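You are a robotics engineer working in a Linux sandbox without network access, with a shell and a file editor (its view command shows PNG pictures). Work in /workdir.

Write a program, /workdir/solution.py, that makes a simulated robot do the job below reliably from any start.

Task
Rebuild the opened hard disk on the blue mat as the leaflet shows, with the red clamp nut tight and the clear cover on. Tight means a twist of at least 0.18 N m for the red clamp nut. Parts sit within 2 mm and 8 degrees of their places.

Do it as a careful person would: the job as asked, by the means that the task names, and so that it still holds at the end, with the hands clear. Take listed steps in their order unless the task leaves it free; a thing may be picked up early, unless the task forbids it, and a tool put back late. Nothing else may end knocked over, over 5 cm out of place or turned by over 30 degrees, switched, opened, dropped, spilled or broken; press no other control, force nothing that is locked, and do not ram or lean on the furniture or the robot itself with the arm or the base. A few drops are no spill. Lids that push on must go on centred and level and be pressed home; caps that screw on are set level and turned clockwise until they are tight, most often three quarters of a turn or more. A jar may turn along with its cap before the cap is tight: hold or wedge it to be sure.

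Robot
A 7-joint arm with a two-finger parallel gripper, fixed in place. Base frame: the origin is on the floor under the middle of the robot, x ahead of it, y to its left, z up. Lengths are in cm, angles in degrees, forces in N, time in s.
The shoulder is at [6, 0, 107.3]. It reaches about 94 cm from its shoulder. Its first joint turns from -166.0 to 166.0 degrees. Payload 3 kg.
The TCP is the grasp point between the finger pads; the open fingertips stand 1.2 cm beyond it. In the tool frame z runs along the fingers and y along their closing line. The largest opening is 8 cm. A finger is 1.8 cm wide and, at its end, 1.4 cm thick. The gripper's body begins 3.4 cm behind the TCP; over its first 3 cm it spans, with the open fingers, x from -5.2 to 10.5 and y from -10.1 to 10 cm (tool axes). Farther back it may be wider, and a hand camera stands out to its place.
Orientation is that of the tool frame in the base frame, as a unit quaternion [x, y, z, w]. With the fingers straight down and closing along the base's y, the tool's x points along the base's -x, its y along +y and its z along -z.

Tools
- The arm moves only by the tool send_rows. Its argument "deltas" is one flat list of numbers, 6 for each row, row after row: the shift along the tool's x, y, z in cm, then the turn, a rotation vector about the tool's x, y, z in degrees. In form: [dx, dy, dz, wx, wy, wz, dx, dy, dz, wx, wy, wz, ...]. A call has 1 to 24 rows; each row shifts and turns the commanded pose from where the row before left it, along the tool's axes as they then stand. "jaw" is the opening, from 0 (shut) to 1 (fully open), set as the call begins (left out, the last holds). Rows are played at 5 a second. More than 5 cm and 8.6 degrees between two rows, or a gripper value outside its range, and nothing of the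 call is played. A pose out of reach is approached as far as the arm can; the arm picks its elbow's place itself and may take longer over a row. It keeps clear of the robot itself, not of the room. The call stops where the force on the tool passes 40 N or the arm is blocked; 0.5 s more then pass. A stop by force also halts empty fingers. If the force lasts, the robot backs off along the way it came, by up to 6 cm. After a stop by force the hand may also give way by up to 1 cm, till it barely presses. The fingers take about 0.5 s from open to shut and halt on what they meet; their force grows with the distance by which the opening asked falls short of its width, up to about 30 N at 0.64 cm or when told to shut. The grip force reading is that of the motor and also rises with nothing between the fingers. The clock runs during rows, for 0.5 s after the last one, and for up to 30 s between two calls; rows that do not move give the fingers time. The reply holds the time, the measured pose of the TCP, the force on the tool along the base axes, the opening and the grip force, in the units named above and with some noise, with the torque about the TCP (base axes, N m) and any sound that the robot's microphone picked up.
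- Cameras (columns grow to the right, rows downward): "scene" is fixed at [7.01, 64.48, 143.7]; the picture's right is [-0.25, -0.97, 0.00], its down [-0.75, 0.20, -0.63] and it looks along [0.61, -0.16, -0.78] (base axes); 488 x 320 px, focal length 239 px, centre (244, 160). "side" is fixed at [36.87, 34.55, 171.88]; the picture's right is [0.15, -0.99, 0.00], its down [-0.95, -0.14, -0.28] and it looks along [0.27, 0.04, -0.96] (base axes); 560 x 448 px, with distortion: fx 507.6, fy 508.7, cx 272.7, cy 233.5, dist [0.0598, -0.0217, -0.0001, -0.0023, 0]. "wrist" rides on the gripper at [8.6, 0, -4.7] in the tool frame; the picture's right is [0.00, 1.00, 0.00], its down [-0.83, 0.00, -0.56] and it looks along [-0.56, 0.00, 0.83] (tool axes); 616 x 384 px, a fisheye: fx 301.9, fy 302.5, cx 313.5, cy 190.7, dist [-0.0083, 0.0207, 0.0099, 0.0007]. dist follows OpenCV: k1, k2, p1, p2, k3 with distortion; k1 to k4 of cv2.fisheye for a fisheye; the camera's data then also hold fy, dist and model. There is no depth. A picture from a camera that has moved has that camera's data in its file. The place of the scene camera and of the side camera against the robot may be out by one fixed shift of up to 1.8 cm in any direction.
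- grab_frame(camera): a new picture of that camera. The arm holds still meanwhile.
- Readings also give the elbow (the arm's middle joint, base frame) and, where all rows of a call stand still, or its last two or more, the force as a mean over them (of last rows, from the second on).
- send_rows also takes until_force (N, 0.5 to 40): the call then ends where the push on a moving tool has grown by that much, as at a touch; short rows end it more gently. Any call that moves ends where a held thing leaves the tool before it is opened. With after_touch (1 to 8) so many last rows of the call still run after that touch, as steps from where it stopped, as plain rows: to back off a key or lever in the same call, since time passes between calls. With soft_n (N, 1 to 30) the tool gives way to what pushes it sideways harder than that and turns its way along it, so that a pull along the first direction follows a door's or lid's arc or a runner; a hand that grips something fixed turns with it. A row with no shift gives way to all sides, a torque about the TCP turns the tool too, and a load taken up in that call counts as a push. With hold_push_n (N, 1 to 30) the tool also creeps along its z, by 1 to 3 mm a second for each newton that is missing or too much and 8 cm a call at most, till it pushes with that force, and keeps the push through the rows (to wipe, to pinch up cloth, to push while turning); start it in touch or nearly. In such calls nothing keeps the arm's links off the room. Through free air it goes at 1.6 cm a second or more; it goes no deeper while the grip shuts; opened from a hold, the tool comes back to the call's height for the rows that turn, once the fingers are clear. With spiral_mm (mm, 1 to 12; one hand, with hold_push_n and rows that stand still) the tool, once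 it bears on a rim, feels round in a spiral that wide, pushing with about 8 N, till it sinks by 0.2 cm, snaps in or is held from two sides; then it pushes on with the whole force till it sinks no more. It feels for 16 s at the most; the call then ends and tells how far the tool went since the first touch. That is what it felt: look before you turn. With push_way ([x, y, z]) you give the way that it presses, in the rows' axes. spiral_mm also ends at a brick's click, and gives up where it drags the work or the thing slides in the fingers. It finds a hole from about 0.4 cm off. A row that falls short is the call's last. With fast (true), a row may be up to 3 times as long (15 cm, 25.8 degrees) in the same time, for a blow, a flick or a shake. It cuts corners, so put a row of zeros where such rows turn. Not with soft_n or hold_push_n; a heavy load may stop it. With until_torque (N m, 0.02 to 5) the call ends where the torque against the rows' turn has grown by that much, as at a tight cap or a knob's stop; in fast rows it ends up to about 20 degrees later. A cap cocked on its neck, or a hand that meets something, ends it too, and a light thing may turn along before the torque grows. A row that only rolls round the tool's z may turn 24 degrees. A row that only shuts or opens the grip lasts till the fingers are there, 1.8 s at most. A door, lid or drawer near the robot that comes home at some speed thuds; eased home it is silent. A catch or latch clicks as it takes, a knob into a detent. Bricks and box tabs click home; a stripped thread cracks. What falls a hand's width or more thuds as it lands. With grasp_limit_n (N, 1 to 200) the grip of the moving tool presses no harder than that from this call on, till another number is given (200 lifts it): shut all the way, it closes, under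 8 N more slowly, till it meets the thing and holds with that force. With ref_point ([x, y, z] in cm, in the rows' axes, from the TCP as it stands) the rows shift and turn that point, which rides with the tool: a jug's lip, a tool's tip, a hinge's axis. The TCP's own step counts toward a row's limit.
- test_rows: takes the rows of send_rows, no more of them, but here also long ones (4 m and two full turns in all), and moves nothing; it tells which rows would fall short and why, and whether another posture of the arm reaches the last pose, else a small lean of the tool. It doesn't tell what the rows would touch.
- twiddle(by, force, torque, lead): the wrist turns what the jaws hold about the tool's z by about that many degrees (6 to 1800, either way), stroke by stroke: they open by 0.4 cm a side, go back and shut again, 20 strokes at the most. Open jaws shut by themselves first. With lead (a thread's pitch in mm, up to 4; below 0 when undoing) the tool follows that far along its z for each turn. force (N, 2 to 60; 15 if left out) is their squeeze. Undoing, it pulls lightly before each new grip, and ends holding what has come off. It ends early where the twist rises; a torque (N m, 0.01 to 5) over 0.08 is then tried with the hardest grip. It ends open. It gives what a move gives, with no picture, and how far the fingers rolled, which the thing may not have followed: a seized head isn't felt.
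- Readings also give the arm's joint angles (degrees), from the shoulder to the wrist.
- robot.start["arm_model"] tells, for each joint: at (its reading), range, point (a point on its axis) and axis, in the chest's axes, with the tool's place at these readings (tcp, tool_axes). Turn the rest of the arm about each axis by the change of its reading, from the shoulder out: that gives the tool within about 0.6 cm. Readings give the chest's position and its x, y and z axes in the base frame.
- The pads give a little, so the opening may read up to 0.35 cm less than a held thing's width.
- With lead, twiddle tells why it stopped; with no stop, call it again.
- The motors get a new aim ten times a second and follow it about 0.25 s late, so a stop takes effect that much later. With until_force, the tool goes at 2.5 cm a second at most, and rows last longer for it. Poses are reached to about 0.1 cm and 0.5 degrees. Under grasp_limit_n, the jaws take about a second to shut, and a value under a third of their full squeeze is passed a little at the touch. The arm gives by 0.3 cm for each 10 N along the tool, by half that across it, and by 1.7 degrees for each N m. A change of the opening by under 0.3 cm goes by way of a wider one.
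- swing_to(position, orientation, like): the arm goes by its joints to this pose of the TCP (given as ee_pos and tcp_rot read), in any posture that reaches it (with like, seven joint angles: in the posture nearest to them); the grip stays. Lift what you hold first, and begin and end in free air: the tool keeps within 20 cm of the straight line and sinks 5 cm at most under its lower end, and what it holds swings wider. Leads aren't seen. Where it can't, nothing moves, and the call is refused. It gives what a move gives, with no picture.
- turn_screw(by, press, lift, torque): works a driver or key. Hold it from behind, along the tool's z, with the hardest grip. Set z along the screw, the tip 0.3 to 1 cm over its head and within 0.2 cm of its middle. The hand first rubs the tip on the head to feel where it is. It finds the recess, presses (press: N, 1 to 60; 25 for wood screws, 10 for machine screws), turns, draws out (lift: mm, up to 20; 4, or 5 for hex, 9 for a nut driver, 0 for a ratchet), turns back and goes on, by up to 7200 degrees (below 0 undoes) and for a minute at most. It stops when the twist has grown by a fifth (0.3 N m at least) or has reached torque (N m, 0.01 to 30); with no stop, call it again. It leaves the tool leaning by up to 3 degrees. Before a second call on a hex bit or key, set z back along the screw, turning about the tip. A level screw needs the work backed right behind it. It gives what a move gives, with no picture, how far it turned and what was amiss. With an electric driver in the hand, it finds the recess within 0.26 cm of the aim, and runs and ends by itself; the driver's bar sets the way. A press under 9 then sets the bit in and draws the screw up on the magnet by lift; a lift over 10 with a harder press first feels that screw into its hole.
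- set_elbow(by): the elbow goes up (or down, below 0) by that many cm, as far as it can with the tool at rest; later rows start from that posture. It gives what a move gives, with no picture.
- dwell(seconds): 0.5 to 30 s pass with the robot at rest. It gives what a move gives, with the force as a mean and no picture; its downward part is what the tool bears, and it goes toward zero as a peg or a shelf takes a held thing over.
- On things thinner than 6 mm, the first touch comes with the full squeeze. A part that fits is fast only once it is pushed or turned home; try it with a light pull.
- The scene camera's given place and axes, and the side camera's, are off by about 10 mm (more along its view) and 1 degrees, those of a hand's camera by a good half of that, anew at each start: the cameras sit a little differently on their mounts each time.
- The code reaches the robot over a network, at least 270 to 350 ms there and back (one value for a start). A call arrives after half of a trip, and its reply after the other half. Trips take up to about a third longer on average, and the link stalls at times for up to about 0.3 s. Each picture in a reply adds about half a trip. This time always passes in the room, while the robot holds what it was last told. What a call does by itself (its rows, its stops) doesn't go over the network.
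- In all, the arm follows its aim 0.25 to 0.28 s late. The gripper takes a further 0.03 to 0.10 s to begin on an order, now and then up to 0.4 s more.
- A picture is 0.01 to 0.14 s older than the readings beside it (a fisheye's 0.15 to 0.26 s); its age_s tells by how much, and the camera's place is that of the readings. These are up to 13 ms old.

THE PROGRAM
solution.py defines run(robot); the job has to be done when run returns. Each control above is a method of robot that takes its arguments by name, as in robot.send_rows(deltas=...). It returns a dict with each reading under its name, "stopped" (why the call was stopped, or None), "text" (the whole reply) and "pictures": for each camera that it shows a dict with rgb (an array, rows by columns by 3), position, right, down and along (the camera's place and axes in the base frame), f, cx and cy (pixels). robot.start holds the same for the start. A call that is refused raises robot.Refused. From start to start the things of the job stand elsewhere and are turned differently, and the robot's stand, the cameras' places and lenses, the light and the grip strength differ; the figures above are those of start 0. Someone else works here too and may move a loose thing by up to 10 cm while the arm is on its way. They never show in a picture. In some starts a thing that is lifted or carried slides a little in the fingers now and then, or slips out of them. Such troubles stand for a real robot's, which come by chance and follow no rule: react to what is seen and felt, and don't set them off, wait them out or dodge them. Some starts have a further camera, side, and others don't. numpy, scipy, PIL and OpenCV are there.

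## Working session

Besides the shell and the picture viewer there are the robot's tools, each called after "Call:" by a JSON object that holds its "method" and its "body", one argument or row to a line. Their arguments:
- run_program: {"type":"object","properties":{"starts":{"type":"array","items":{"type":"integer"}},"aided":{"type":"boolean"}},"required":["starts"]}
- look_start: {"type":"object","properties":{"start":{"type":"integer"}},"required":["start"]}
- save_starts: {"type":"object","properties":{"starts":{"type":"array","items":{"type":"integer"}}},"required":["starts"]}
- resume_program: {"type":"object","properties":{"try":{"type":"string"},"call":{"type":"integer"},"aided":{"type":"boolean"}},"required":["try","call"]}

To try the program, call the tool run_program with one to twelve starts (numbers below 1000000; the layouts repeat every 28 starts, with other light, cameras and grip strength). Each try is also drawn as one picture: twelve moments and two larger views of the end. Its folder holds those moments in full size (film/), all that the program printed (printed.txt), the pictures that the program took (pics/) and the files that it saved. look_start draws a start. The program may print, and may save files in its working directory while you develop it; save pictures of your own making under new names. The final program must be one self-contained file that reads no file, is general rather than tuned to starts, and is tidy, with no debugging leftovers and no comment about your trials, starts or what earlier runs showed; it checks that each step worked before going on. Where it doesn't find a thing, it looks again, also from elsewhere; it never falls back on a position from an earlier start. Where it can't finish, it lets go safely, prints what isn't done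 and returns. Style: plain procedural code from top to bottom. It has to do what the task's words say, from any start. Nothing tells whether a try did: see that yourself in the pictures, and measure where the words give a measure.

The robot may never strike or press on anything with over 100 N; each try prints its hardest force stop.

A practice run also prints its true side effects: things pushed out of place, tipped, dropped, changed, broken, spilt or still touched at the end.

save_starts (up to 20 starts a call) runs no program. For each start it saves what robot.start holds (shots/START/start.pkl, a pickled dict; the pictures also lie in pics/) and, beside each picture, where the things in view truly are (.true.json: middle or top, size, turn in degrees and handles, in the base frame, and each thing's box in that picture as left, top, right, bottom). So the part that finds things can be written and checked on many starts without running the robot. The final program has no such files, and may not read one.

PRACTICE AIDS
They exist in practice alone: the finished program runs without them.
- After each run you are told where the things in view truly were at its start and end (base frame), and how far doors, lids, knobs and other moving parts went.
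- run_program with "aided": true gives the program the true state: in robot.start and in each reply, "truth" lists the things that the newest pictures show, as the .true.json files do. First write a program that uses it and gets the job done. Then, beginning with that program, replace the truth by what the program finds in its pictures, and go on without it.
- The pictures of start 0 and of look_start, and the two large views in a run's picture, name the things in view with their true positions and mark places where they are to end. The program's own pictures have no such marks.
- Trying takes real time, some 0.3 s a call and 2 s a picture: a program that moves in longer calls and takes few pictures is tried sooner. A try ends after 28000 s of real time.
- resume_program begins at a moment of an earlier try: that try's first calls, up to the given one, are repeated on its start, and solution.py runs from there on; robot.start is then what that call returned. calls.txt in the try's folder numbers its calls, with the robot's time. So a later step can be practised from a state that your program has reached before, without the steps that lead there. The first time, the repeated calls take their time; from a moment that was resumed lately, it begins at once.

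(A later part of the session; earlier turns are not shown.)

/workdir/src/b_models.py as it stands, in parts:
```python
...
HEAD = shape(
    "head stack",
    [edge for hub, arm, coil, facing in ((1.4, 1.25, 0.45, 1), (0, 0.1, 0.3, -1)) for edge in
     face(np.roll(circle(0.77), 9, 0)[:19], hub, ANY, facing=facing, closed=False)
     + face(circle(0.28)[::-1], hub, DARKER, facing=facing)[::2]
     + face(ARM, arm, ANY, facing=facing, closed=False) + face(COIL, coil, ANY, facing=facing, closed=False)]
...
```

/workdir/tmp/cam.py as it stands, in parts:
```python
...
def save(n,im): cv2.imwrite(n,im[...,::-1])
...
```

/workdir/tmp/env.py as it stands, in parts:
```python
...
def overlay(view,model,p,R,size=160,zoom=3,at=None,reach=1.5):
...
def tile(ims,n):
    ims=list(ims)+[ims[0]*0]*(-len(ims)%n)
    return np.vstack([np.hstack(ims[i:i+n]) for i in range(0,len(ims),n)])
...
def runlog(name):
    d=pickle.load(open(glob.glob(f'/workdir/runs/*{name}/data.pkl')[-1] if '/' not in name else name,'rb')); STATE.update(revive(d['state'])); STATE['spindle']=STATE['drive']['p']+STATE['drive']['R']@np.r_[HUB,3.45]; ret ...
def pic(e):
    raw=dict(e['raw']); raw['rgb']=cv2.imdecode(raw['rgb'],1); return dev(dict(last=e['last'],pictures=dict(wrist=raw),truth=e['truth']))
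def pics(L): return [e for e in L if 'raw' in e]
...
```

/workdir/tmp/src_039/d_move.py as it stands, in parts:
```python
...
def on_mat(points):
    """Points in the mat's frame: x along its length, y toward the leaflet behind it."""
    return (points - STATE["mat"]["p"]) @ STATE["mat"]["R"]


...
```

Call:
{"method": "run_program", "body": {
  "starts": [392,393,394,398,402,404,405,433],
  "aided": true
}}

```text
start 392: the program ran to its end; ended at 493 s after 156 calls; force stops 0; side effects: none; picture: runs/042_start392/film.png
truly, at the start (base frame, cm): platter middle [46.3, 65.2, 77.3], turned -43.0 degrees; spacer ring middle [59.2, 60.3, 77.2], turned -56.0 degrees; platter middle [39.8, 58.3, 77.3], turned -43.0 degrees; spacer ring middle [54.3, 57.1, 77.2], turned -56.0 degrees; platter middle [33.3, 51.4, 77.3], turned -43.0 degrees; orange head ramp middle [60.1, 34.9, 75.9], turned -79.0 degrees; silver magnet yoke middle [63.5, 24.5, 77.1], turned -47.0 degrees; head stack middle [54.0, 32.2, 75.9], turned -15.0 degrees; blue magnet yoke middle [66.3, 21.4, 76.9], turned -47.0 degrees; white air filter middle [74.1, 40.0, 76.0], turned -91.0 degrees; clear service cover middle [81.5, 32.6, 77.3], turned -129.0 degrees; red clamp nut middle [49.4, 53.8, 77.4], turned -56.0 degrees; purple cache battery middle [23.0, 64.0, 77.3], turned -57.0 degrees; black fan middle [17.3, 69.6, 78.2], turned -35.0 degrees
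truly, at the end (base frame, cm): platter middle [46.3, 65.2, 77.3], turned -43.0 degrees; spacer ring middle [59.2, 60.3, 77.2], turned -56.0 degrees; platter middle [39.8, 58.3, 77.3], turned -43.0 degrees; spacer ring middle [54.3, 57.1, 77.2], turned -56.0 degrees; platter middle [33.3, 51.4, 77.3], turned -43.0 degrees; orange head ramp middle [60.1, 34.9, 75.9], turned -79.0 degrees; silver magnet yoke middle [63.5, 24.5, 77.1], turned -47.0 degrees; head stack middle [54.6, 33.4, 75.9], turned -14.0 degrees; blue magnet yoke middle [66.3, 21.4, 76.9], turned -47.0 degrees; white air filter middle [74.1, 40.0, 76.0], turned -91.0 degrees; clear service cover middle [81.5, 32.6, 77.3], turned -129.0 degrees; red clamp nut middle [49.4, 53.8, 77.4], turned -56.0 degrees; parts board middle [67.4, 20.2, 76.4], turned -47.0 degrees; brass chip shield middle [86.4, 7.6, 76.9], turned -45.0 degrees; green bridge board middle [90.0, 11.1, 77.0], turned -45.0 degrees; parts board middle [91.4, 12.6, 76.1], turned -45.0 degrees
Not fitted: head stack
real 1191 clock 493.1

start 393: the program ran to its end; ended at 736 s after 255 calls; force stops 0; side effects: none; picture: runs/042_start393/film.png
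truly, at the start (base frame, cm): platter middle [46.2, 64.1, 77.3], turned -47.0 degrees; spacer ring middle [46.4, 47.3, 77.2], turned -54.0 degrees; platter middle [39.2, 57.6, 77.3], turned -47.0 degrees; spacer ring middle [41.6, 43.8, 77.2], turned -54.0 degrees; platter middle [32.3, 51.2, 77.3], turned -47.0 degrees; orange head ramp middle [58.0, 10.7, 75.9], turned 113.0 degrees; silver magnet yoke middle [59.1, 21.1, 77.1], turned -49.0 degrees; head stack middle [53.7, 25.9, 75.9], turned -137.0 degrees; blue magnet yoke middle [61.8, 18.0, 76.9], turned -49.0 degrees; white air filter middle [81.1, 34.6, 76.0], turned -171.0 degrees; clear service cover middle [72.9, 26.7, 77.3], turned 122.0 degrees; red clamp nut middle [36.9, 40.3, 77.4], turned -54.0 degrees; parts board middle [62.9, 16.8, 76.4], turned -49.0 degrees
truly, at the end (base frame, cm): platter middle [46.2, 64.1, 77.3], turned -47.0 degrees; spacer ring middle [46.4, 47.3, 77.2], turned -54.0 degrees; platter middle [39.2, 57.6, 77.3], turned -47.0 degrees; spacer ring middle [41.6, 43.8, 77.2], turned -54.0 degrees; platter middle [32.3, 51.2, 77.3], turned -47.0 degrees; orange head ramp middle [58.0, 10.7, 75.9], turned 113.0 degrees; silver magnet yoke middle [59.1, 21.1, 77.1], turned -49.0 degrees; head stack middle [45.5, 29.8, 75.9], turned -133.0 degrees; blue magnet yoke middle [61.8, 18.0, 76.9], turned -49.0 degrees; white air filter middle [81.1, 34.6, 76.0], turned -171.0 degrees; clear service cover middle [72.9, 26.7, 77.3], turned 122.0 degrees; red clamp nut middle [36.9, 40.3, 77.4], turned -54.0 degrees; ring board middle [41.6, 43.8, 76.2], turned -54.0 degrees; parts board middle [62.9, 16.8, 76.4], turned -49.0 degrees; platter board middle [39.2, 57.6, 76.4],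 turned -47.0 degrees; purple cache battery middle [19.4, 60.5, 77.3], turned -57.0 degrees
The work was broken off: RuntimeError('test over')
Not fitted: head stack
real 1639 clock 736.2

start 394: the program ran to its end; ended at 655 s after 222 calls; force stops 0; side effects: none; picture: runs/042_start394/film.png
truly, at the start (base frame, cm): platter middle [43.7, 54.7, 77.3], turned -45.0 degrees; spacer ring middle [49.8, 44.1, 77.2], turned -57.0 degrees; platter middle [37.0, 48.0, 77.3], turned -45.0 degrees; spacer ring middle [44.9, 40.9, 77.2], turned -57.0 degrees; platter middle [30.3, 41.3, 77.3], turned -45.0 degrees; orange head ramp middle [65.8, 25.3, 75.9], turned 23.0 degrees; silver magnet yoke middle [57.3, 17.5, 77.1], turned -44.0 degrees; head stack middle [54.8, 9.4, 75.9], turned 140.0 degrees; blue magnet yoke middle [60.3, 14.6, 76.9], turned -44.0 degrees; white air filter middle [58.8, 47.7, 76.0], turned -80.0 degrees; clear service cover middle [78.3, 16.2, 77.3], turned 147.0 degrees; red clamp nut middle [40.0, 37.7, 77.4], turned -57.0 degrees; ring board middle [44.9, 40.9, 76.2], turned -57.0 degrees; platter board middle [37.0, 48.0, 76.4], turned -45.0 degrees; purple cache battery middle [19.4, 53.4, 77.3], turned -57.0 degrees; orange boot stick middle [27.1, 62.6, 78.2], turned -45.0 degrees
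truly, at the end (base frame, cm): platter middle [43.7, 54.7, 77.3], turned -45.0 degrees; spacer ring middle [49.8, 44.1, 77.2], turned -57.0 degrees; platter middle [37.0, 48.0, 77.3], turned -45.0 degrees; spacer ring middle [44.9, 40.9, 77.2], turned -57.0 degrees; platter middle [30.3, 41.3, 77.3], turned -45.0 degrees; orange head ramp middle [65.8, 25.3, 75.9], turned 23.0 degrees; silver magnet yoke middle [57.3, 17.5, 77.1], turned -44.0 degrees; head stack middle [46.1, 20.4, 75.9], turned 146.0 degrees; blue magnet yoke middle [60.3, 14.6, 76.9], turned -44.0 degrees; white air filter middle [58.8, 47.7, 76.0], turned -80.0 degrees; clear service cover middle [78.3, 16.2, 77.3], turned 147.0 degrees; red clamp nut middle [40.0, 37.7, 77.4], turned -57.0 degrees; parts board middle [61.5, 13.5, 76.4], turned -44.0 degrees; ring board middle [44.9, 40.9, 76.2], turned -57.0 degrees; brass chip shield middle [82.9, -3.0, 76.9], turned -45.0 degrees; green bridge board middle [86.5, 0.5, 77.0], turned -45.0 degrees
Not fitted: head stack
real 1544 clock 655.2

start 398: the program ran to its end; ended at 613 s after 205 calls; force stops 0; side effects: none; picture: runs/042_start398/film.png
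truly, at the start (base frame, cm): platter middle [44.9, 55.8, 77.3], turned -44.0 degrees; spacer ring middle [44.7, 43.1, 77.2], turned -32.0 degrees; platter middle [38.2, 49.1, 77.3], turned -44.0 degrees; spacer ring middle [41.5, 38.1, 77.2], turned -32.0 degrees; platter middle [31.6, 42.3, 77.3], turned -44.0 degrees; orange head ramp middle [42.0, 15.5, 75.7], turned -45.0 degrees; silver magnet yoke middle [57.4, 15.7, 77.1], turned -35.0 degrees; head stack middle [67.5, 16.2, 75.9], turned 130.0 degrees; blue magnet yoke middle [60.8, 13.3, 76.9], turned -35.0 degrees; white air filter middle [67.2, -1.2, 76.0], turned -114.0 degrees; clear service cover middle [75.8, 23.5, 77.3], turned 116.0 degrees; red clamp nut middle [38.4, 33.1, 77.4], turned -32.0 degrees; ring board middle [41.5, 38.1, 76.2], turned -32.0 degrees; platter board middle [38.2, 49.1, 76.4], turned -44.0 degrees; purple cache battery middle [19.4, 53.4, 77.3], turned -57.0 degrees; parts board middle [62.1, 12.4, 76.4], turned -35.0 degrees
truly, at the end (base frame, cm): platter middle [44.9, 55.8, 77.3], turned -44.0 degrees; spacer ring middle [44.7, 43.1, 77.2], turned -32.0 degrees; platter middle [38.2, 49.1, 77.3], turned -44.0 degrees; spacer ring middle [41.5, 38.1, 77.2], turned -32.0 degrees; platter middle [31.6, 42.3, 77.3], turned -44.0 degrees; orange head ramp middle [42.0, 15.5, 75.7], turned -45.0 degrees; silver magnet yoke middle [57.4, 15.7, 77.1], turned -35.0 degrees; head stack middle [46.5, 23.0, 75.9], turned 87.0 degrees; blue magnet yoke middle [60.8, 13.3, 76.9], turned -35.0 degrees; white air filter middle [67.2, -1.2, 76.0], turned -114.0 degrees; clear service cover middle [75.8, 23.5, 77.3], turned 116.0 degrees; red clamp nut middle [38.4, 33.1,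 77.4], turned -32.0 degrees; ring board middle [41.5, 38.1, 76.2], turned -32.0 degrees; parts board middle [62.1, 12.4, 76.4], turned -35.0 degrees; platter board middle [38.2, 49.1, 76.4], turned -44.0 degrees
Not fitted: head stack
real 1463 clock 613.0

start 402: the program ran to its end; ended at 477 s after 193 calls; force stops 0; side effects: none; picture: runs/042_start402/film.png
truly, at the start (base frame, cm): platter middle [89.3, 18.2, 77.3], turned -87.0 degrees; spacer ring middle [82.8, 8.3, 77.2], turned -87.0 degrees; platter middle [79.8, 17.7, 77.3], turned -87.0 degrees; spacer ring middle [77.0, 8.0, 77.2], turned -87.0 degrees; platter middle [70.3, 17.2, 77.3], turned -87.0 degrees; orange head ramp middle [60.2, -3.0, 75.9], turned -73.0 degrees; silver magnet yoke middle [72.9, -21.2, 77.1], turned -99.0 degrees; head stack middle [59.0, -21.5, 75.9], turned -149.0 degrees; blue magnet yoke middle [72.3, -25.4, 76.9], turned -99.0 degrees; white air filter middle [67.6, -5.3, 76.0], turned -14.0 degrees; clear service cover middle [86.2, -27.1, 77.3], turned -105.0 degrees; red clamp nut middle [71.1, 7.7, 77.4], turned -87.0 degrees
truly, at the end (base frame, cm): platter middle [89.3, 18.2, 77.3], turned -87.0 degrees; spacer ring middle [82.8, 8.3, 77.2], turned -87.0 degrees; platter middle [79.8, 17.7, 77.3], turned -87.0 degrees; spacer ring middle [77.0, 8.0, 77.2], turned -87.0 degrees; platter middle [70.3, 17.2, 77.3], turned -87.0 degrees; orange head ramp middle [60.2, -3.0, 75.9], turned -73.0 degrees; silver magnet yoke middle [72.9, -21.2, 77.1], turned -99.0 degrees; head stack middle [64.2, -14.0, 75.9], turned -153.0 degrees; blue magnet yoke middle [72.3, -25.4, 76.9], turned -99.0 degrees; white air filter middle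 [67.6, -5.3, 76.0], turned -14.0 degrees; clear service cover middle [86.2, -27.1, 77.3], turned -105.0 degrees; red clamp nut middle [71.1, 7.7, 77.4], turned -87.0 degrees; parts board middle [72.0, -27.0, 76.4], turned -99.0 degrees; ring board middle [77.0, 8.0, 76.2], turned -87.0 degrees; platter board middle [79.8, 17.7, 76.4], turned -87.0 degrees; brass chip shield middle [71.5, -50.7, 76.9], turned -90.0 degrees
The work was broken off: RuntimeError('test over')
Not fitted: head stack
real 994 clock 477.0

start 404: the program ran to its end; ended at 665 s after 222 calls; force stops 0; side effects: none; picture: runs/042_start404/film.png
truly, at the start (base frame, cm): platter middle [29.8, 69.1, 77.3], turned -46.0 degrees; spacer ring middle [34.2, 61.1, 77.2], turned -45.0 degrees; platter middle [23.0, 62.5, 77.3], turned -46.0 degrees; spacer ring middle [30.1, 56.9, 77.2], turned -45.0 degrees; platter middle [16.2, 55.9, 77.3], turned -46.0 degrees; orange head ramp middle [31.7, 44.2, 75.9], turned -36.0 degrees; silver magnet yoke middle [45.7, 28.5, 77.1], turned -45.0 degrees; head stack middle [41.9, 23.5, 75.9], turned 136.0 degrees; blue magnet yoke middle [48.7, 25.5, 76.9], turned -45.0 degrees; white air filter middle [69.1, 39.9, 76.0], turned -84.0 degrees; clear service cover middle [59.6, 36.7, 77.3], turned 132.0 degrees; red clamp nut middle [25.9, 52.8, 77.4], turned -45.0 degrees; ring board middle [30.1, 56.9, 76.2], turned -45.0 degrees; platter board middle [23.0, 62.5, 76.4], turned -46.0 degrees; purple cache battery middle [5.3, 67.5, 77.3], turned -57.0 degrees
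truly, at the end (base frame, cm): platter middle [29.8, 69.1, 77.3], turned -46.0 degrees; spacer ring middle [34.2, 61.1, 77.2], turned -45.0 degrees; platter middle [23.0, 62.5, 77.3], turned -46.0 degrees; spacer ring middle [30.1, 56.9, 77.2], turned -45.0 degrees; platter middle [16.2, 55.9, 77.3], turned -46.0 degrees; orange head ramp middle [31.7, 44.2, 75.9], turned -36.0 degrees; silver magnet yoke middle [45.7, 28.5, 77.1], turned -45.0 degrees; head stack middle [20.0, 44.7, 75.9], turned 133.0 degrees; blue magnet yoke middle [48.7, 25.5, 76.9], turned -45.0 degrees; white air filter middle [69.1, 39.9, 76.0], turned -84.0 degrees; clear service cover middle [59.6, 36.7, 77.3], turned 132.0 degrees; red clamp nut middle [25.9, 52.8, 77.4], turned -45.0 degrees; small bare drive middle [77.2, 19.7, 77.0], turned -45.0 degrees; parts board middle [73.7, 16.1, 76.1], turned -45.0 degrees; green bridge board middle [72.3, 14.7, 77.0], turned -45.0 degrees; brass chip shield middle [68.7, 11.2, 76.9], turned -45.0 degrees
Not fitted: head stack
real 1495 clock 664.4

start 405: the program ran to its end; ended at 445 s after 200 calls; force stops 1, the hardest at 40 N; side effects: none; picture: runs/042_start405/film.png
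truly, at the start (base frame, cm): platter middle [43.7, 62.7, 77.3], turned -45.0 degrees; spacer ring middle [56.0, 58.3, 77.2], turned -41.0 degrees; platter middle [36.9, 56.0, 77.3], turned -45.0 degrees; spacer ring middle [52.2, 53.8, 77.2], turned -41.0 degrees; platter middle [30.2, 49.4, 77.3], turned -45.0 degrees; orange head ramp middle [51.2, 17.3, 75.9], turned 154.0 degrees; silver magnet yoke middle [56.0, 26.6, 77.1], turned -53.0 degrees; head stack middle [67.2, 35.0, 75.9], turned 51.0 degrees; blue magnet yoke middle [58.5, 23.2, 76.9], turned -53.0 degrees; white air filter middle [45.6, 34.8, 76.0], turned -109.0 degrees; clear service cover middle [79.8, 24.4, 77.3], turned 103.0 degrees; red clamp nut middle [48.3, 49.4, 77.4], turned -41.0 degrees; purple cache battery middle [19.4, 60.5, 77.3], turned -57.0 degrees; black fan middle [13.8, 66.1, 78.2], turned -35.0 degrees; platter board middle [36.9, 56.0, 76.4], turned -45.0 degrees; orange boot stick middle [27.1, 69.6, 78.2], turned -45.0 degrees
truly, at the end (base frame, cm): platter middle [43.7, 62.7, 77.3], turned -45.0 degrees; spacer ring middle [56.0, 58.3, 77.2], turned -41.0 degrees; platter middle [36.9, 56.0, 77.3], turned -45.0 degrees; spacer ring middle [52.2, 53.8, 77.2], turned -41.0 degrees; platter middle [30.2, 49.4, 77.3], turned -45.0 degrees; orange head ramp middle [51.2, 17.3, 75.9], turned 154.0 degrees; silver magnet yoke middle [56.0, 26.6, 77.1], turned -53.0 degrees; head stack middle [37.6, 35.9, 75.9], turned 85.0 degrees; blue magnet yoke middle [58.5, 23.2, 76.9], turned -53.0 degrees; white air filter middle [45.6, 34.8, 76.0], turned -109.0 degrees; clear service cover middle [79.8, 24.4, 77.3], turned 103.0 degrees; red clamp nut middle [48.3, 49.4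, 77.4], turned -41.0 degrees; platter board middle [36.9, 56.0, 76.4], turned -45.0 degrees; ring board middle [52.2, 53.8, 76.2], turned -41.0 degrees; purple cache battery middle [19.4, 60.5, 77.3], turned -57.0 degrees; parts board middle [59.5, 21.9, 76.4], turned -53.0 degrees
The work was broken off: RuntimeError('test over')
Not fitted: head stack
real 728 clock 444.9

start 433: the program ran to its end; ended at 658 s after 240 calls; force stops 1, the hardest at 40 N; side effects: none; picture: runs/042_start433/film.png
truly, at the start (base frame, cm): platter middle [43.7, 62.7, 77.3], turned -45.0 degrees; spacer ring middle [56.0, 58.3, 77.2], turned -41.0 degrees; platter middle [36.9, 56.0, 77.3], turned -45.0 degrees; spacer ring middle [52.2, 53.8, 77.2], turned -41.0 degrees; platter middle [30.2, 49.4, 77.3], turned -45.0 degrees; orange head ramp middle [51.2, 17.3, 75.9], turned 154.0 degrees; silver magnet yoke middle [56.0, 26.6, 77.1], turned -53.0 degrees; head stack middle [67.2, 35.0, 75.9], turned 51.0 degrees; blue magnet yoke middle [58.5, 23.2, 76.9], turned -53.0 degrees; white air filter middle [45.6, 34.8, 76.0], turned -109.0 degrees; clear service cover middle [79.8, 24.4, 77.3], turned 103.0 degrees; red clamp nut middle [48.3, 49.4, 77.4], turned -41.0 degrees; parts board middle [59.5, 21.9, 76.4], turned -53.0 degrees
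truly, at the end (base frame, cm): platter middle [43.7, 62.7, 77.3], turned -45.0 degrees; spacer ring middle [56.0, 58.3, 77.2], turned -41.0 degrees; platter middle [36.9, 56.0, 77.3], turned -45.0 degrees; spacer ring middle [52.2, 53.8, 77.2], turned -41.0 degrees; platter middle [30.2, 49.4, 77.3], turned -45.0 degrees; orange head ramp middle [51.2, 17.3, 75.9], turned 154.0 degrees; silver magnet yoke middle [56.0, 26.6, 77.1], turned -53.0 degrees; head stack middle [67.9, 34.7, 75.9], turned -143.0 degrees; blue magnet yoke middle [58.5, 23.2, 76.9], turned -53.0 degrees; white air filter middle [45.6, 34.8, 76.0], turned -109.0 degrees; clear service cover middle [79.8, 24.4, 77.3], turned 103.0 degrees; red clamp nut middle [48.3, 49.4, 77.4], turned -41.0 degrees; parts board middle [59.5, 21.9, 76.4], turned -53.0 degrees; ring board middle [52.2, 53.8, 76.2], turned -41.0 degrees; leaflet middle [79.4, 60.7, 88.3], turned -46.0 degrees; small bare drive middle [91.4, 12.6, 77.0], turned -45.0 degrees
Not fitted: head stack
real 1453 clock 657.9
```

```bash
cd /workdir; for d in runs/042_*; do echo == $d; grep -v "has plan\|hover\|gripped\|carried\|lowered" $d/log.txt | cut -c1-130 | sed 's/head sta: //'; done
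```

```text
== runs/042_start392
47 #28 p13 None: found 12 
89 #35 p16 inspected q 0.76*0.99 d [-0.01 -0.01 0.01] r [0 0 -0] 
89 #35 p16 KNOCK  
89 #35 p16 rolling [54.63 31.44 77.27] 
114 #45 p19 inspected q 0.79*0.94 d [0.32 -0.50 -0.01] r [-0 -0 -20] 
114 #45 p19 KNOCK  
114 #45 p19 rolling [55.07 32.07 77.26] 
142 #57 p22 inspected q 0.37*0.23 TRUE [-0.4 0.5 -0.8] z 75.9 tilt 90/24 d [0.31 1.48 1.23] r [-12 -21 10] 
176 #75 p31 searched 11 
238 #94 p40 searched 11 
304 #113 p49 searched 11 
352 #125 p55 searched 11 
399 #137 p61 searched 11 
448 #149 p67 searched 12 
489 #155 p70 inspected q 0.31*0.62 TRUE [-8.0 8.9 0.1] z 75.9 tilt 90/0 d [0.04 0.05 -0.30] r [0 0 2] 
== runs/042_start393
52 #28 p13 None: found 12 
93 #34 p16 inspected q 0.05*0.00 TRUE [-6.1 6.0 0.0] z 75.9 tilt 0/0 d [0.06 -1.78 -0.00] r [-0 0 -14] 
125 #52 p25 searched 12 
147 #58 p28 inspected q 0.80*0.83 d [-0.02 -0.00 0.00] r [-0 -0 -0] 
147 #58 p28 KNOCK  
147 #58 p28 rolling [45.68 29.77 77.30] 
174 #71 p31 inspected q 0.79*0.90 d [-0.53 -0.19 -0.00] r [-0 -0 -18] 
174 #71 p31 KNOCK  
174 #71 p31 rolling [46.29 29.27 77.30] 
201 #82 p34 inspected q 0.25*0.09 TRUE [0.8 -0.6 -0.6] z 75.9 tilt 90/165 d [0.74 0.82 2.23] r [172 19 22] 
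234 #100 p43 searched 12 
276 #106 p46 inspected q 0.66*0.54 TRUE [0.0 0.3 0.1] z 75.9 tilt 90/90 d [0.17 -0.20 0.09] r [1 -1 1] 
309 #124 p55 searched 11 
373 #143 p64 searched 12 
414 #149 p67 inspected q 0.40*0.58 TRUE [-10.5 8.9 0.0] z 75.9 tilt 90/11 d [0.26 0.21 -0.33] r [11 1 2] 
438 #161 p73 searched 11 
486 #173 p79 searched 11 
535 #185 p85 searched 12 
578 #191 p88 inspected q 0.64*0.57 TRUE [0.1 0.4 0.1] z 75.9 tilt 90/92 d [0.07 0.06 -0.08] r [2 -1 1] 
578 #191 p88 rolling [46.94 28.72 77.22] 
602 #203 p91 inspected q 0.79*0.83 d [-0.85 -0.08 0.14] r [-0 -0 -1] 
602 #203 p91 KNOCK  
602 #203 p91 rolling [44.73 29.65 77.30] 
629 #216 p94 inspected q 0.16*0.03 TRUE [-0.6 1.2 -0.0] z 75.9 tilt 90/0 d [-1.11 -0.62 0.05] r [-0 0 -30] 
663 #234 p103 searched 12 
705 #240 p106 inspected q 0.74*0.89 TRUE [-0.1 0.1 0.1] z 75.9 tilt 90/90 d [-0.00 -0.00 0.00] r [0 0 0] 
705 #240 p106 rolling [44.02 30.33 77.16] 
733 #254 p109 inspected q 0.77*0.80 d [0.60 0.01 0.19] r [-0 -0 2] 
== runs/042_start394
47 #28 p13 None: found 12 
88 #34 p16 inspected q 0.84*1.00 d [-0.03 -0.01 0.00] r [0 -0 -0] 
88 #34 p16 plan head  MOVE 0.3(0.0 0.3 0.0) w1.6 L0.00 lean 0/0 tilt 0 
   #43 send_rows stopped in row 13: the held thing left the tool at [43.6, 27.88, 78.15] F [-0.1, 0.4, -0.8] gap 0.01 
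105 #43 p18 short [0.14 -0.01 -0.04] [33.4, 22.0, 2.5, 142.2, -4.1, 15.5, -39.9] 
105 #43 p18 lost  gap 0.01 F [2.0 0.8 -1.9] 
114 #49 p21 inspected q 0.79*0.87 d [0.80 -0.20 -0.45] r [-0 0 -26] 
114 #49 p21 KNOCK  
114 #49 p21 rolling [47.74 22.32 77.29] 
141 #59 p24 inspected q 0.37*0.29 TRUE [0.6 -0.1 0.8] z 75.9 tilt 90/166 d [0.72 1.14 0.61] r [-165 20 -5] 
177 #78 p33 searched 12 
217 #84 p36 inspected q 0.82*0.83 TRUE [-0.1 0.0 0.2] z 75.9 tilt 90/90 d [-0.00 -0.03 -0.01] r [0 -0 -0] 
217 #84 p36 rolling [48.33 22.27 77.16] 
241 #95 p39 inspected q 0.77*0.91 d [-0.37 -0.35 0.12] r [0 -0 13] 
241 #95 p39 KNOCK  
241 #95 p39 rolling [46.32 22.07 77.24] 
264 #106 p42 inspected q 0.38*0.22 TRUE [-0.3 -0.2 -0.2] z 75.9 tilt 90/18 d [-0.16 -1.43 0.48] r [-15 -10 28] 
296 #124 p51 searched 12 
336 #130 p54 inspected q 0.63*0.40 TRUE [0.2 -0.2 0.0] z 75.9 tilt 90/86 d [0.00 -0.09 -0.06] r [9 -1 0] 
369 #148 p63 searched 11 
434 #167 p72 searched 12 
475 #173 p75 inspected q 0.37*0.55 TRUE [-11.5 3.9 -0.0] z 75.9 tilt 90/145 d [0.32 0.09 0.91] r [-157 22 2] 
498 #185 p81 searched 12 
538 #191 p84 inspected q 0.61*0.40 TRUE [0.2 -0.2 0.0] z 75.9 tilt 90/89 d [-0.11 -0.01 0.01] r [1 -0 -10] 
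562 #203 p90 searched 11 
610 #215 p96 searched 12 
651 #221 p99 inspected q 0.36*0.75 TRUE [-11.0 3.6 -0.0] z 75.9 tilt 90/10 d [0.11 0.42 -2.53] r [-161 9 -27] 
== runs/042_start398
54 #29 p13 None: found 12 
89 #35 p16 inspected q 0.86*0.99 d [0.01 0.02 0.00] r [0 -0 -0] 
89 #35 p16 plan head  MOVE 1.2(1.0 0.2 0.0) w1.6 L0.00 lean 0/0 tilt 0 
125 #56 p22 inspected q 0.81*0.93 d [0.02 -0.09 -0.00] r [-0 -0 1] 
125 #56 p22 KNOCK  
125 #56 p22 rolling [49.10 22.66 77.32] 
149 #66 p25 inspected q 0.36*0.25 TRUE [0.5 0.1 -0.4] z 75.9 tilt 90/7 d [1.44 0.08 0.52] r [-1 -7 -14] 
181 #84 p34 searched 12 
221 #90 p37 inspected q 0.78*0.86 TRUE [0.2 0.1 0.1] z 75.9 tilt 90/90 d [-0.02 0.01 0.00] r [1 -1 2] 
221 #90 p37 rolling [49.45 22.19 77.07] 
247 #101 p40 inspected q 0.82*0.91 d [-0.35 -0.02 0.31] r [0 -0 -3] 
247 #101 p40 KNOCK  
247 #101 p40 rolling [47.95 23.58 77.32] 
273 #112 p43 inspected q 0.15*0.05 TRUE [-0.9 -0.6 -1.7] z 75.9 tilt 90/180 d [-1.38 0.40 3.09] r [-179 -21 0] 
304 #130 p52 searched 11 
370 #149 p61 searched 11 
434 #168 p70 searched 11 
483 #180 p76 searched 11 
532 #192 p82 searched 11 
580 #204 p88 searched 11 
== runs/042_start402
47 #28 p13 None: found 12 
86 #34 p16 inspected q 0.81*0.92 d [-0.03 0.00 0.00] r [-0 -0 -0] 
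86 #34 p16 plan head  MOVE 0.0(0.0 0.0 0.0) w1.6 L0.00 lean 0/0 tilt 0 
122 #57 p22 inspected q 0.78*0.89 d [-0.00 0.06 0.00] r [-0 -0 -1] 
122 #57 p22 KNOCK  
122 #57 p22 rolling [63.06 -13.01 77.28] 
149 #70 p25 inspected q 0.38*0.42 TRUE [-0.3 0.4 -0.7] z 75.9 tilt 90/30 d [-0.87 -0.33 1.16] r [17 -24 -9] 
180 #88 p34 searched 11 
243 #107 p43 searched 12 
284 #113 p46 inspected q 0.77*0.87 TRUE [-0.1 -0.1 0.0] z 75.9 tilt 90/91 d [0.03 -0.03 0.10] r [2 -0 -3] 
284 #113 p46 rolling [63.06 -12.57 77.26] 
314 #126 p49 inspected q 0.80*0.88 d [0.16 0.15 0.07] r [0 -0 1] 
314 #126 p49 KNOCK  
314 #126 p49 rolling [63.51 -14.25 77.28] 
343 #140 p52 inspected q 0.79*0.87 d [0.54 0.15 0.00] r [0 -0 19] 
343 #140 p52 KNOCK  
343 #140 p52 rolling [63.09 -13.58 77.28] 
371 #154 p55 inspected q 0.41*0.50 TRUE [-0.2 0.2 0.2] z 75.9 tilt 90/156 d [-1.49 -0.39 1.42] r [-159 12 -21] 
402 #172 p64 searched 12 
443 #178 p67 inspected q 0.72*0.86 TRUE [-0.1 -0.0 0.1] z 75.9 tilt 90/93 d [0.02 -0.02 0.04] r [1 -0 -4] 
443 #178 p67 rolling [63.06 -13.34 77.26] 
474 #192 p70 inspected q 0.79*0.89 d [0.15 0.19 0.07] r [0 -0 2] 
== runs/042_start404
49 #28 p13 None: found 12 
90 #34 p16 inspected q 0.82*0.88 d [-0.00 -0.01 0.00] r [-0 -0 0] 
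90 #34 p16 plan head  MOVE 1.2(1.0 0.2 0.0) w1.6 L0.00 lean 0/0 tilt 0 
132 #59 p22 inspected q 0.83*0.86 d [-0.10 0.02 0.00] r [0 -0 0] 
132 #59 p22 KNOCK  
132 #59 p22 rolling [21.45 46.56 77.27] 
159 #71 p25 inspected q 0.39*0.46 TRUE [0.5 -0.3 -0.7] z 75.9 tilt 90/18 d [0.06 1.40 1.12] r [2 -18 -12] 
194 #89 p34 searched 12 
235 #95 p37 inspected q 0.84*0.84 TRUE [-0.0 0.1 0.1] z 75.9 tilt 90/90 d [0.05 -0.02 0.04] r [-0 -0 -0] 
235 #95 p37 rolling [21.96 46.51 77.19] 
260 #106 p40 inspected q 0.79*0.97 d [-0.03 -0.06 0.13] r [-0 -0 0] 
260 #106 p40 KNOCK  
260 #106 p40 rolling [20.38 46.13 77.27] 
284 #116 p43 inspected q 0.42*0.39 TRUE [-0.1 0.1 0.4] z 75.9 tilt 90/16 d [-0.45 -1.81 -0.13] r [12 -10 17] 
320 #134 p52 searched 11 
386 #153 p61 searched 11 
452 #172 p70 searched 11 
501 #184 p76 searched 11 
550 #196 p82 searched 12 
591 #202 p85 inspected q 0.64*0.47 TRUE [0.2 -0.2 0.0] z 75.9 tilt 90/88 d [-0.66 -0.09 -0.58] r [2 0 -10] 
617 #215 p91 searched 12 
660 #221 p94 inspected q 0.17*0.38 TRUE [-58.6 10.2 -1.5] z 75.9 tilt 90/180 d [0.82 -0.13 -1.02] r [-11 -15 9] 
== runs/042_start405
48 #28 p13 None: found 12 
85 #34 p16 inspected q 0.81*0.94 TRUE [-0.0 -0.0 0.1] z 75.9 tilt 180/180 d [0.00 -0.02 0.04] r [0 -0 -0] 
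85 #34 p16 plan head  MOVE 0.7(0.3 0.4 0.0) w7.3 L0.00 lean 0/0 tilt 180 
   #48 send_rows stopped in row 4: FORCE at [40.08, 42.06, 77.19] F [1.1, -0.4, -0.1] gap 7.23 
124 #56 p22 inspected q 0.77*0.82 TRUE [-0.1 -0.0 0.1] z 75.9 tilt 180/180 d [0.01 0.02 0.04] r [0 0 -1] 
124 #56 p22 plan head  MOVE -21.8(7.4 0.3 3.4) w1.6 L0.30 lean 24/81 tilt 73 
   #62 send_rows stopped in row 1: the force on the tool passed its limit at 40 N (the readings are from after the stop) at [38.44
   #63 send_rows stopped in row 3: FORCE at [38.44, 41.34, 76.68] F [-0.3, 0.8, -0.8] gap 2.45 
169 #82 p28 inspected q 0.21*0.12 TRUE [-1.3 1.7 -2.4] z 75.9 tilt 0/95 d [-0.23 -1.58 0.04] r [-10 -21 -28] stops so fa
208 #101 p37 searched 12 stops so far: 1, the hardest at 40 N
226 #107 p40 inspected q 0.80*0.91 d [-0.01 -0.00 0.00] r [-0 -0 -0] stops so far: 1, the hardest at 40 N
226 #107 p40 plan head  MOVE 0.3(0.0 0.3 0.0) w1.6 L0.00 lean 0/0 tilt 0 stops so far: 1, the hardest at 40 N
263 #129 p46 inspected q 0.85*0.91 d [0.01 -0.03 0.00] r [-0 -0 1] stops so far: 1, the hardest at 40 N
263 #129 p46 KNOCK  stops so far: 1, the hardest at 40 N
263 #129 p46 rolling [38.75 36.58 77.24] stops so far: 1, the hardest at 40 N
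286 #139 p49 inspected q 0.80*0.89 d [0.34 0.35 0.02] r [-0 0 -17] stops so far: 1, the hardest at 40 N
286 #139 p49 KNOCK  stops so far: 1, the hardest at 40 N
286 #139 p49 rolling [37.90 36.72 77.26] stops so far: 1, the hardest at 40 N
312 #149 p52 inspected q 0.88*0.91 d [-0.55 -0.34 -0.01] r [0 -0 19] stops so far: 1, the hardest at 40 N
312 #149 p52 KNOCK  stops so far: 1, the hardest at 40 N
312 #149 p52 rolling [38.61 36.77 77.26] stops so far: 1, the hardest at 40 N
336 #161 p55 inspected q 0.42*0.37 TRUE [0.5 0.0 -0.3] z 75.9 tilt 90/21 d [0.83 0.59 0.67] r [12 -17 -9] stops so far: 
370 #179 p64 searched 12 stops so far: 1, the hardest at 40 N
413 #185 p67 inspected q 0.79*0.88 TRUE [0.0 -0.1 0.1] z 75.9 tilt 90/90 d [-0.02 -0.00 -0.02] r [-1 -0 0] stops so far:
413 #185 p67 rolling [38.95 36.58 77.20] stops so far: 1, the hardest at 40 N
442 #199 p70 inspected q 0.78*0.90 d [-0.31 -0.25 0.10] r [-0 -0 -1] stops so far: 1, the hardest at 40 N
== runs/042_start433
51 #28 p13 None: found 12 
90 #34 p16 inspected q 0.74*0.98 TRUE [-0.0 0.0 0.1] z 75.9 tilt 180/180 d [-0.02 -0.01 -0.00] r [0 -0 -0] 
90 #34 p16 plan head  MOVE 0.7(0.3 0.4 0.0) w7.3 L0.00 lean 0/0 tilt 180 
   #47 send_rows stopped in row 4: FORCE at [40.05, 42.01, 77.27] F [-0.6, 0.5, 0.9] gap 7.25 
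129 #55 p22 inspected q 0.77*0.86 TRUE [-0.2 0.0 0.1] z 75.9 tilt 180/180 d [0.01 -0.04 0.00] r [0 0 -0] 
129 #55 p22 plan head  MOVE -21.8(7.4 0.3 3.4) w1.6 L0.30 lean 24/81 tilt 73 
   #58 send_rows stopped in row 4: FORCE at [38.35, 41.46, 77.47] F [0.9, -0.7, 0.8] gap 2.38 
150 #65 p26 inspected q 0.74*0.88 TRUE [-0.1 0.0 0.1] z 75.9 tilt 180/180 d [0.12 0.10 0.00] r [-0 -0 -0] 
150 #65 p26 plan head  MOVE -20.5(7.3 2.0 2.5) w1.6 L0.15 lean 24/81 tilt 73 
   #86 send_rows stopped in row 10: the force on the tool passed its limit at 40 N (the readings are from after the stop) at [73.7
198 #92 p32 inspected q 0.09*0.00 TRUE [-1.9 2.2 -2.8] z 75.9 tilt 0/90 d [1.36 -1.12 0.20] r [166 -3 23] stops so far: 
232 #110 p41 searched 12 stops so far: 1, the hardest at 40 N
252 #116 p44 inspected q 0.84*0.93 d [-0.02 -0.01 0.00] r [0 -0 0] stops so far: 1, the hardest at 40 N
252 #116 p44 plan head  MOVE 0.3(0.0 0.3 0.0) w1.6 L0.00 lean 0/0 tilt 0 stops so far: 1, the hardest at 40 N
   #124 send_rows stopped in row 10: the held thing left the tool at [56.15, 40.37, 81.95] F [-1.0, 2.9, 1.3] gap 0.0 
267 #124 p46 short [16.73 -1.77 3.79] [27.8, 37.1, 11.5, 105.5, -11.4, 38.2, -80.8] stops so far: 1, the hardest at 40 N
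267 #124 p46 lost  gap 0.0 F [-1.0 2.9 1.3] stops so far: 1, the hardest at 40 N
276 #130 p49 inspected q 0.23*0.40 TRUE [3.8 -5.1 -0.7] z 75.9 tilt 90/0 d [0.53 1.03 0.25] r [0 0 15] stops so far: 1, 
311 #148 p58 searched 11 stops so far: 1, the hardest at 40 N
375 #166 p66 short [0.34 -0.49 -0.48] [20.5, 20.1, 13.8, 113.1, -7.9, 59.4, -6.5] stops so far: 1, the hardest at 40 N
376 #168 p67 searched 11 stops so far: 1, the hardest at 40 N
436 #182 p73 short [-0.15 0.67 0.17] [22.0, 48.9, 5.4, 63.6, -8.2, 79.0, -16.6] stops so far: 1, the hardest at 40 N
441 #185 p74 short [0.05 -0.74 0.09] [15.6, 17.3, 2.3, 115.9, -7.4, 57.6, -22.6] stops so far: 1, the hardest at 40 N
446 #189 p76 searched 12 stops so far: 1, the hardest at 40 N
487 #195 p79 inspected q 0.56*0.49 TRUE [0.2 0.2 0.0] z 75.9 tilt 90/90 d [-0.02 -0.37 0.12] r [0 -1 0] stops so far: 1,
507 #203 p82 short [0.11 0.69 0.19] [17.9, 57.6, 12.7, 48.7, -15.7, 79.5, -16.7] stops so far: 1, the hardest at 40 N
514 #209 p85 searched 11 stops so far: 1, the hardest at 40 N
563 #221 p91 searched 11 stops so far: 1, the hardest at 40 N
612 #233 p97 searched 12 stops so far: 1, the hardest at 40 N
653 #239 p100 inspected q 0.56*0.40 TRUE [0.2 0.2 0.3] z 75.9 tilt 90/84 d [-0.01 -0.42 -0.15] r [7 -4 -1] stops so far:
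```

```bash
cd /workdir && grep -B4 -A8 "passed its limit" runs/042_start405/log.txt | cut -c1-260; echo; grep -B9 -A4 "passed its limit" runs/042_start433/log.txt | cut -c1-330; cat > tmp/t85.py <<'E'
exec(open('/workdir/tmp/t33.py').read().split("if __name__")[0])
ims=[]
for run,k in (('393',46),('394',54),('404',85),('433',79)):
    L=runlog('042_start'+run); P=pics(L); n=-1
    for e in L:
        if 'raw' in e: n+=1
        elif e['tag']=='inspected' and n==k: th=e['items'][0]
    print(run,on_mat(th['p']),th['R'][2])
    for j in (k-2,k-1,k): ims.append(overlay(pic(P[j]),HEAD,th['p'],th['R'],size=220,zoom=2,at=th['p']-0.8*th['R'][:,0]))
save('tmp/a.png',tile(ims,3))
E
python3 tmp/t85.py
```

```text
124 #56 p22 head sta: inspected q 0.77*0.82 TRUE [-0.1 -0.0 0.1] z 75.9 tilt 180/180 d [0.01 0.02 0.04] r [0 0 -1] 
124 #56 p22 head sta: has plan  
124 #56 p22 head sta: plan head  MOVE -21.8(7.4 0.3 3.4) w1.6 L0.30 lean 24/81 tilt 73 
128 #58 p23 head sta: hover q 0.00*0.99 TRUE [-0.1 -0.0 0.1] z 75.9 tilt 180/180 d [0.00 0.00 0.00] r [0 0 0] 
   #62 send_rows stopped in row 1: the force on the tool passed its limit at 40 N (the readings are from after the stop) at [38.44, 41.32, 76.68] F [-1.3, -0.2, 1.4] gap 2.45 
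   #63 send_rows stopped in row 3: FORCE at [38.44, 41.34, 76.68] F [-0.3, 0.8, -0.8] gap 2.45 
138 #65 p24 head sta: gripped TRUE [-0.24 0.26 0.04] tilt -2 gap 1.6 F [0.0 0.6 0.4] stops so far: 1, the hardest at 40 N
146 #68 p25 head sta: carried still 0.00 slid 0.00 n 0 [0.00 0.00 -0.15] TRUE [-0.18 0.44 0.08] tilt 2 gap 1.61 F [0.1 -0.4 -0.5] stops so far: 1, the hardest at 40 N
154 #74 p25 head sta: lowered [-0.01 0.05 -0.09] 0.15 gap 1.58 F [-0.4 -0.9 1.8] stops so far: 1, the hardest at 40 N
169 #82 p28 head sta: inspected q 0.21*0.12 TRUE [-1.3 1.7 -2.4] z 75.9 tilt 0/95 d [-0.23 -1.58 0.04] r [-10 -21 -28] stops so far: 1, the hardest at 40 N
208 #101 p37 head sta: searched 12 stops so far: 1, the hardest at 40 N
226 #107 p40 head sta: inspected q 0.80*0.91 d [-0.01 -0.00 0.00] r [-0 -0 -0] stops so far: 1, the hardest at 40 N
226 #107 p40 head sta: has plan  stops so far: 1, the hardest at 40 N

134 #57 p23 head sta: hover q 0.00*0.99 TRUE [-0.2 0.0 0.1] z 75.9 tilt 180/180 d [0.00 0.00 0.00] r [0 0 0] 
   #58 send_rows stopped in row 4: FORCE at [38.35, 41.46, 77.47] F [0.9, -0.7, 0.8] gap 2.38 
150 #65 p26 head sta: inspected q 0.74*0.88 TRUE [-0.1 0.0 0.1] z 75.9 tilt 180/180 d [0.12 0.10 0.00] r [-0 -0 -0] 
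150 #65 p26 head sta: has plan  
150 #65 p26 head sta: plan head  MOVE -20.5(7.3 2.0 2.5) w1.6 L0.15 lean 24/81 tilt 73 
156 #67 p27 head sta: hover q 0.00*0.99 TRUE [-0.1 0.0 0.1] z 75.9 tilt 180/180 d [0.00 0.00 0.00] r [0 0 0] 
167 #75 p28 head sta: gripped TRUE [0.09 0.04 -0.12] tilt 0 gap 1.49 F [0.0 -0.1 0.2] 
176 #79 p29 head sta: carried still 0.00 slid 0.00 n 0 [0.00 0.00 -0.15] TRUE [0.16 0.04 -0.10] tilt -0 gap 1.49 F [-0.1 -0.3 0.2] 
183 #84 p29 head sta: lowered [0.01 0.04 -0.24] 0.05 gap 1.49 F [0.4 -0.2 -0.2] 
   #86 send_rows stopped in row 10: the force on the tool passed its limit at 40 N (the readings are from after the stop) at [73.72, 37.43, 82.55] F [-0.7, -0.2, -0.6] gap 4.03 
198 #92 p32 head sta: inspected q 0.09*0.00 TRUE [-1.9 2.2 -2.8] z 75.9 tilt 0/90 d [1.36 -1.12 0.20] r [166 -3 23] stops so far: 1, the hardest at 40 N
232 #110 p41 head sta: searched 12 stops so far: 1, the hardest at 40 N
252 #116 p44 head sta: inspected q 0.84*0.93 d [-0.02 -0.01 0.00] r [0 -0 0] stops so far: 1, the hardest at 40 N
252 #116 p44 head sta: has plan  stops so far: 1, the hardest at 40 N
393 [  0.4  -12.38   0.82] [ 0.16 -0.99  0.  ]
394 [ -0.63 -13.65   0.89] [ 0.18 -0.98  0.07]
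404 [-16.29 -14.51   0.87] [ 0.18 -0.98  0.04]
433 [10.11  5.19  0.89] [ 0.18 -0.98  0.  ]
```

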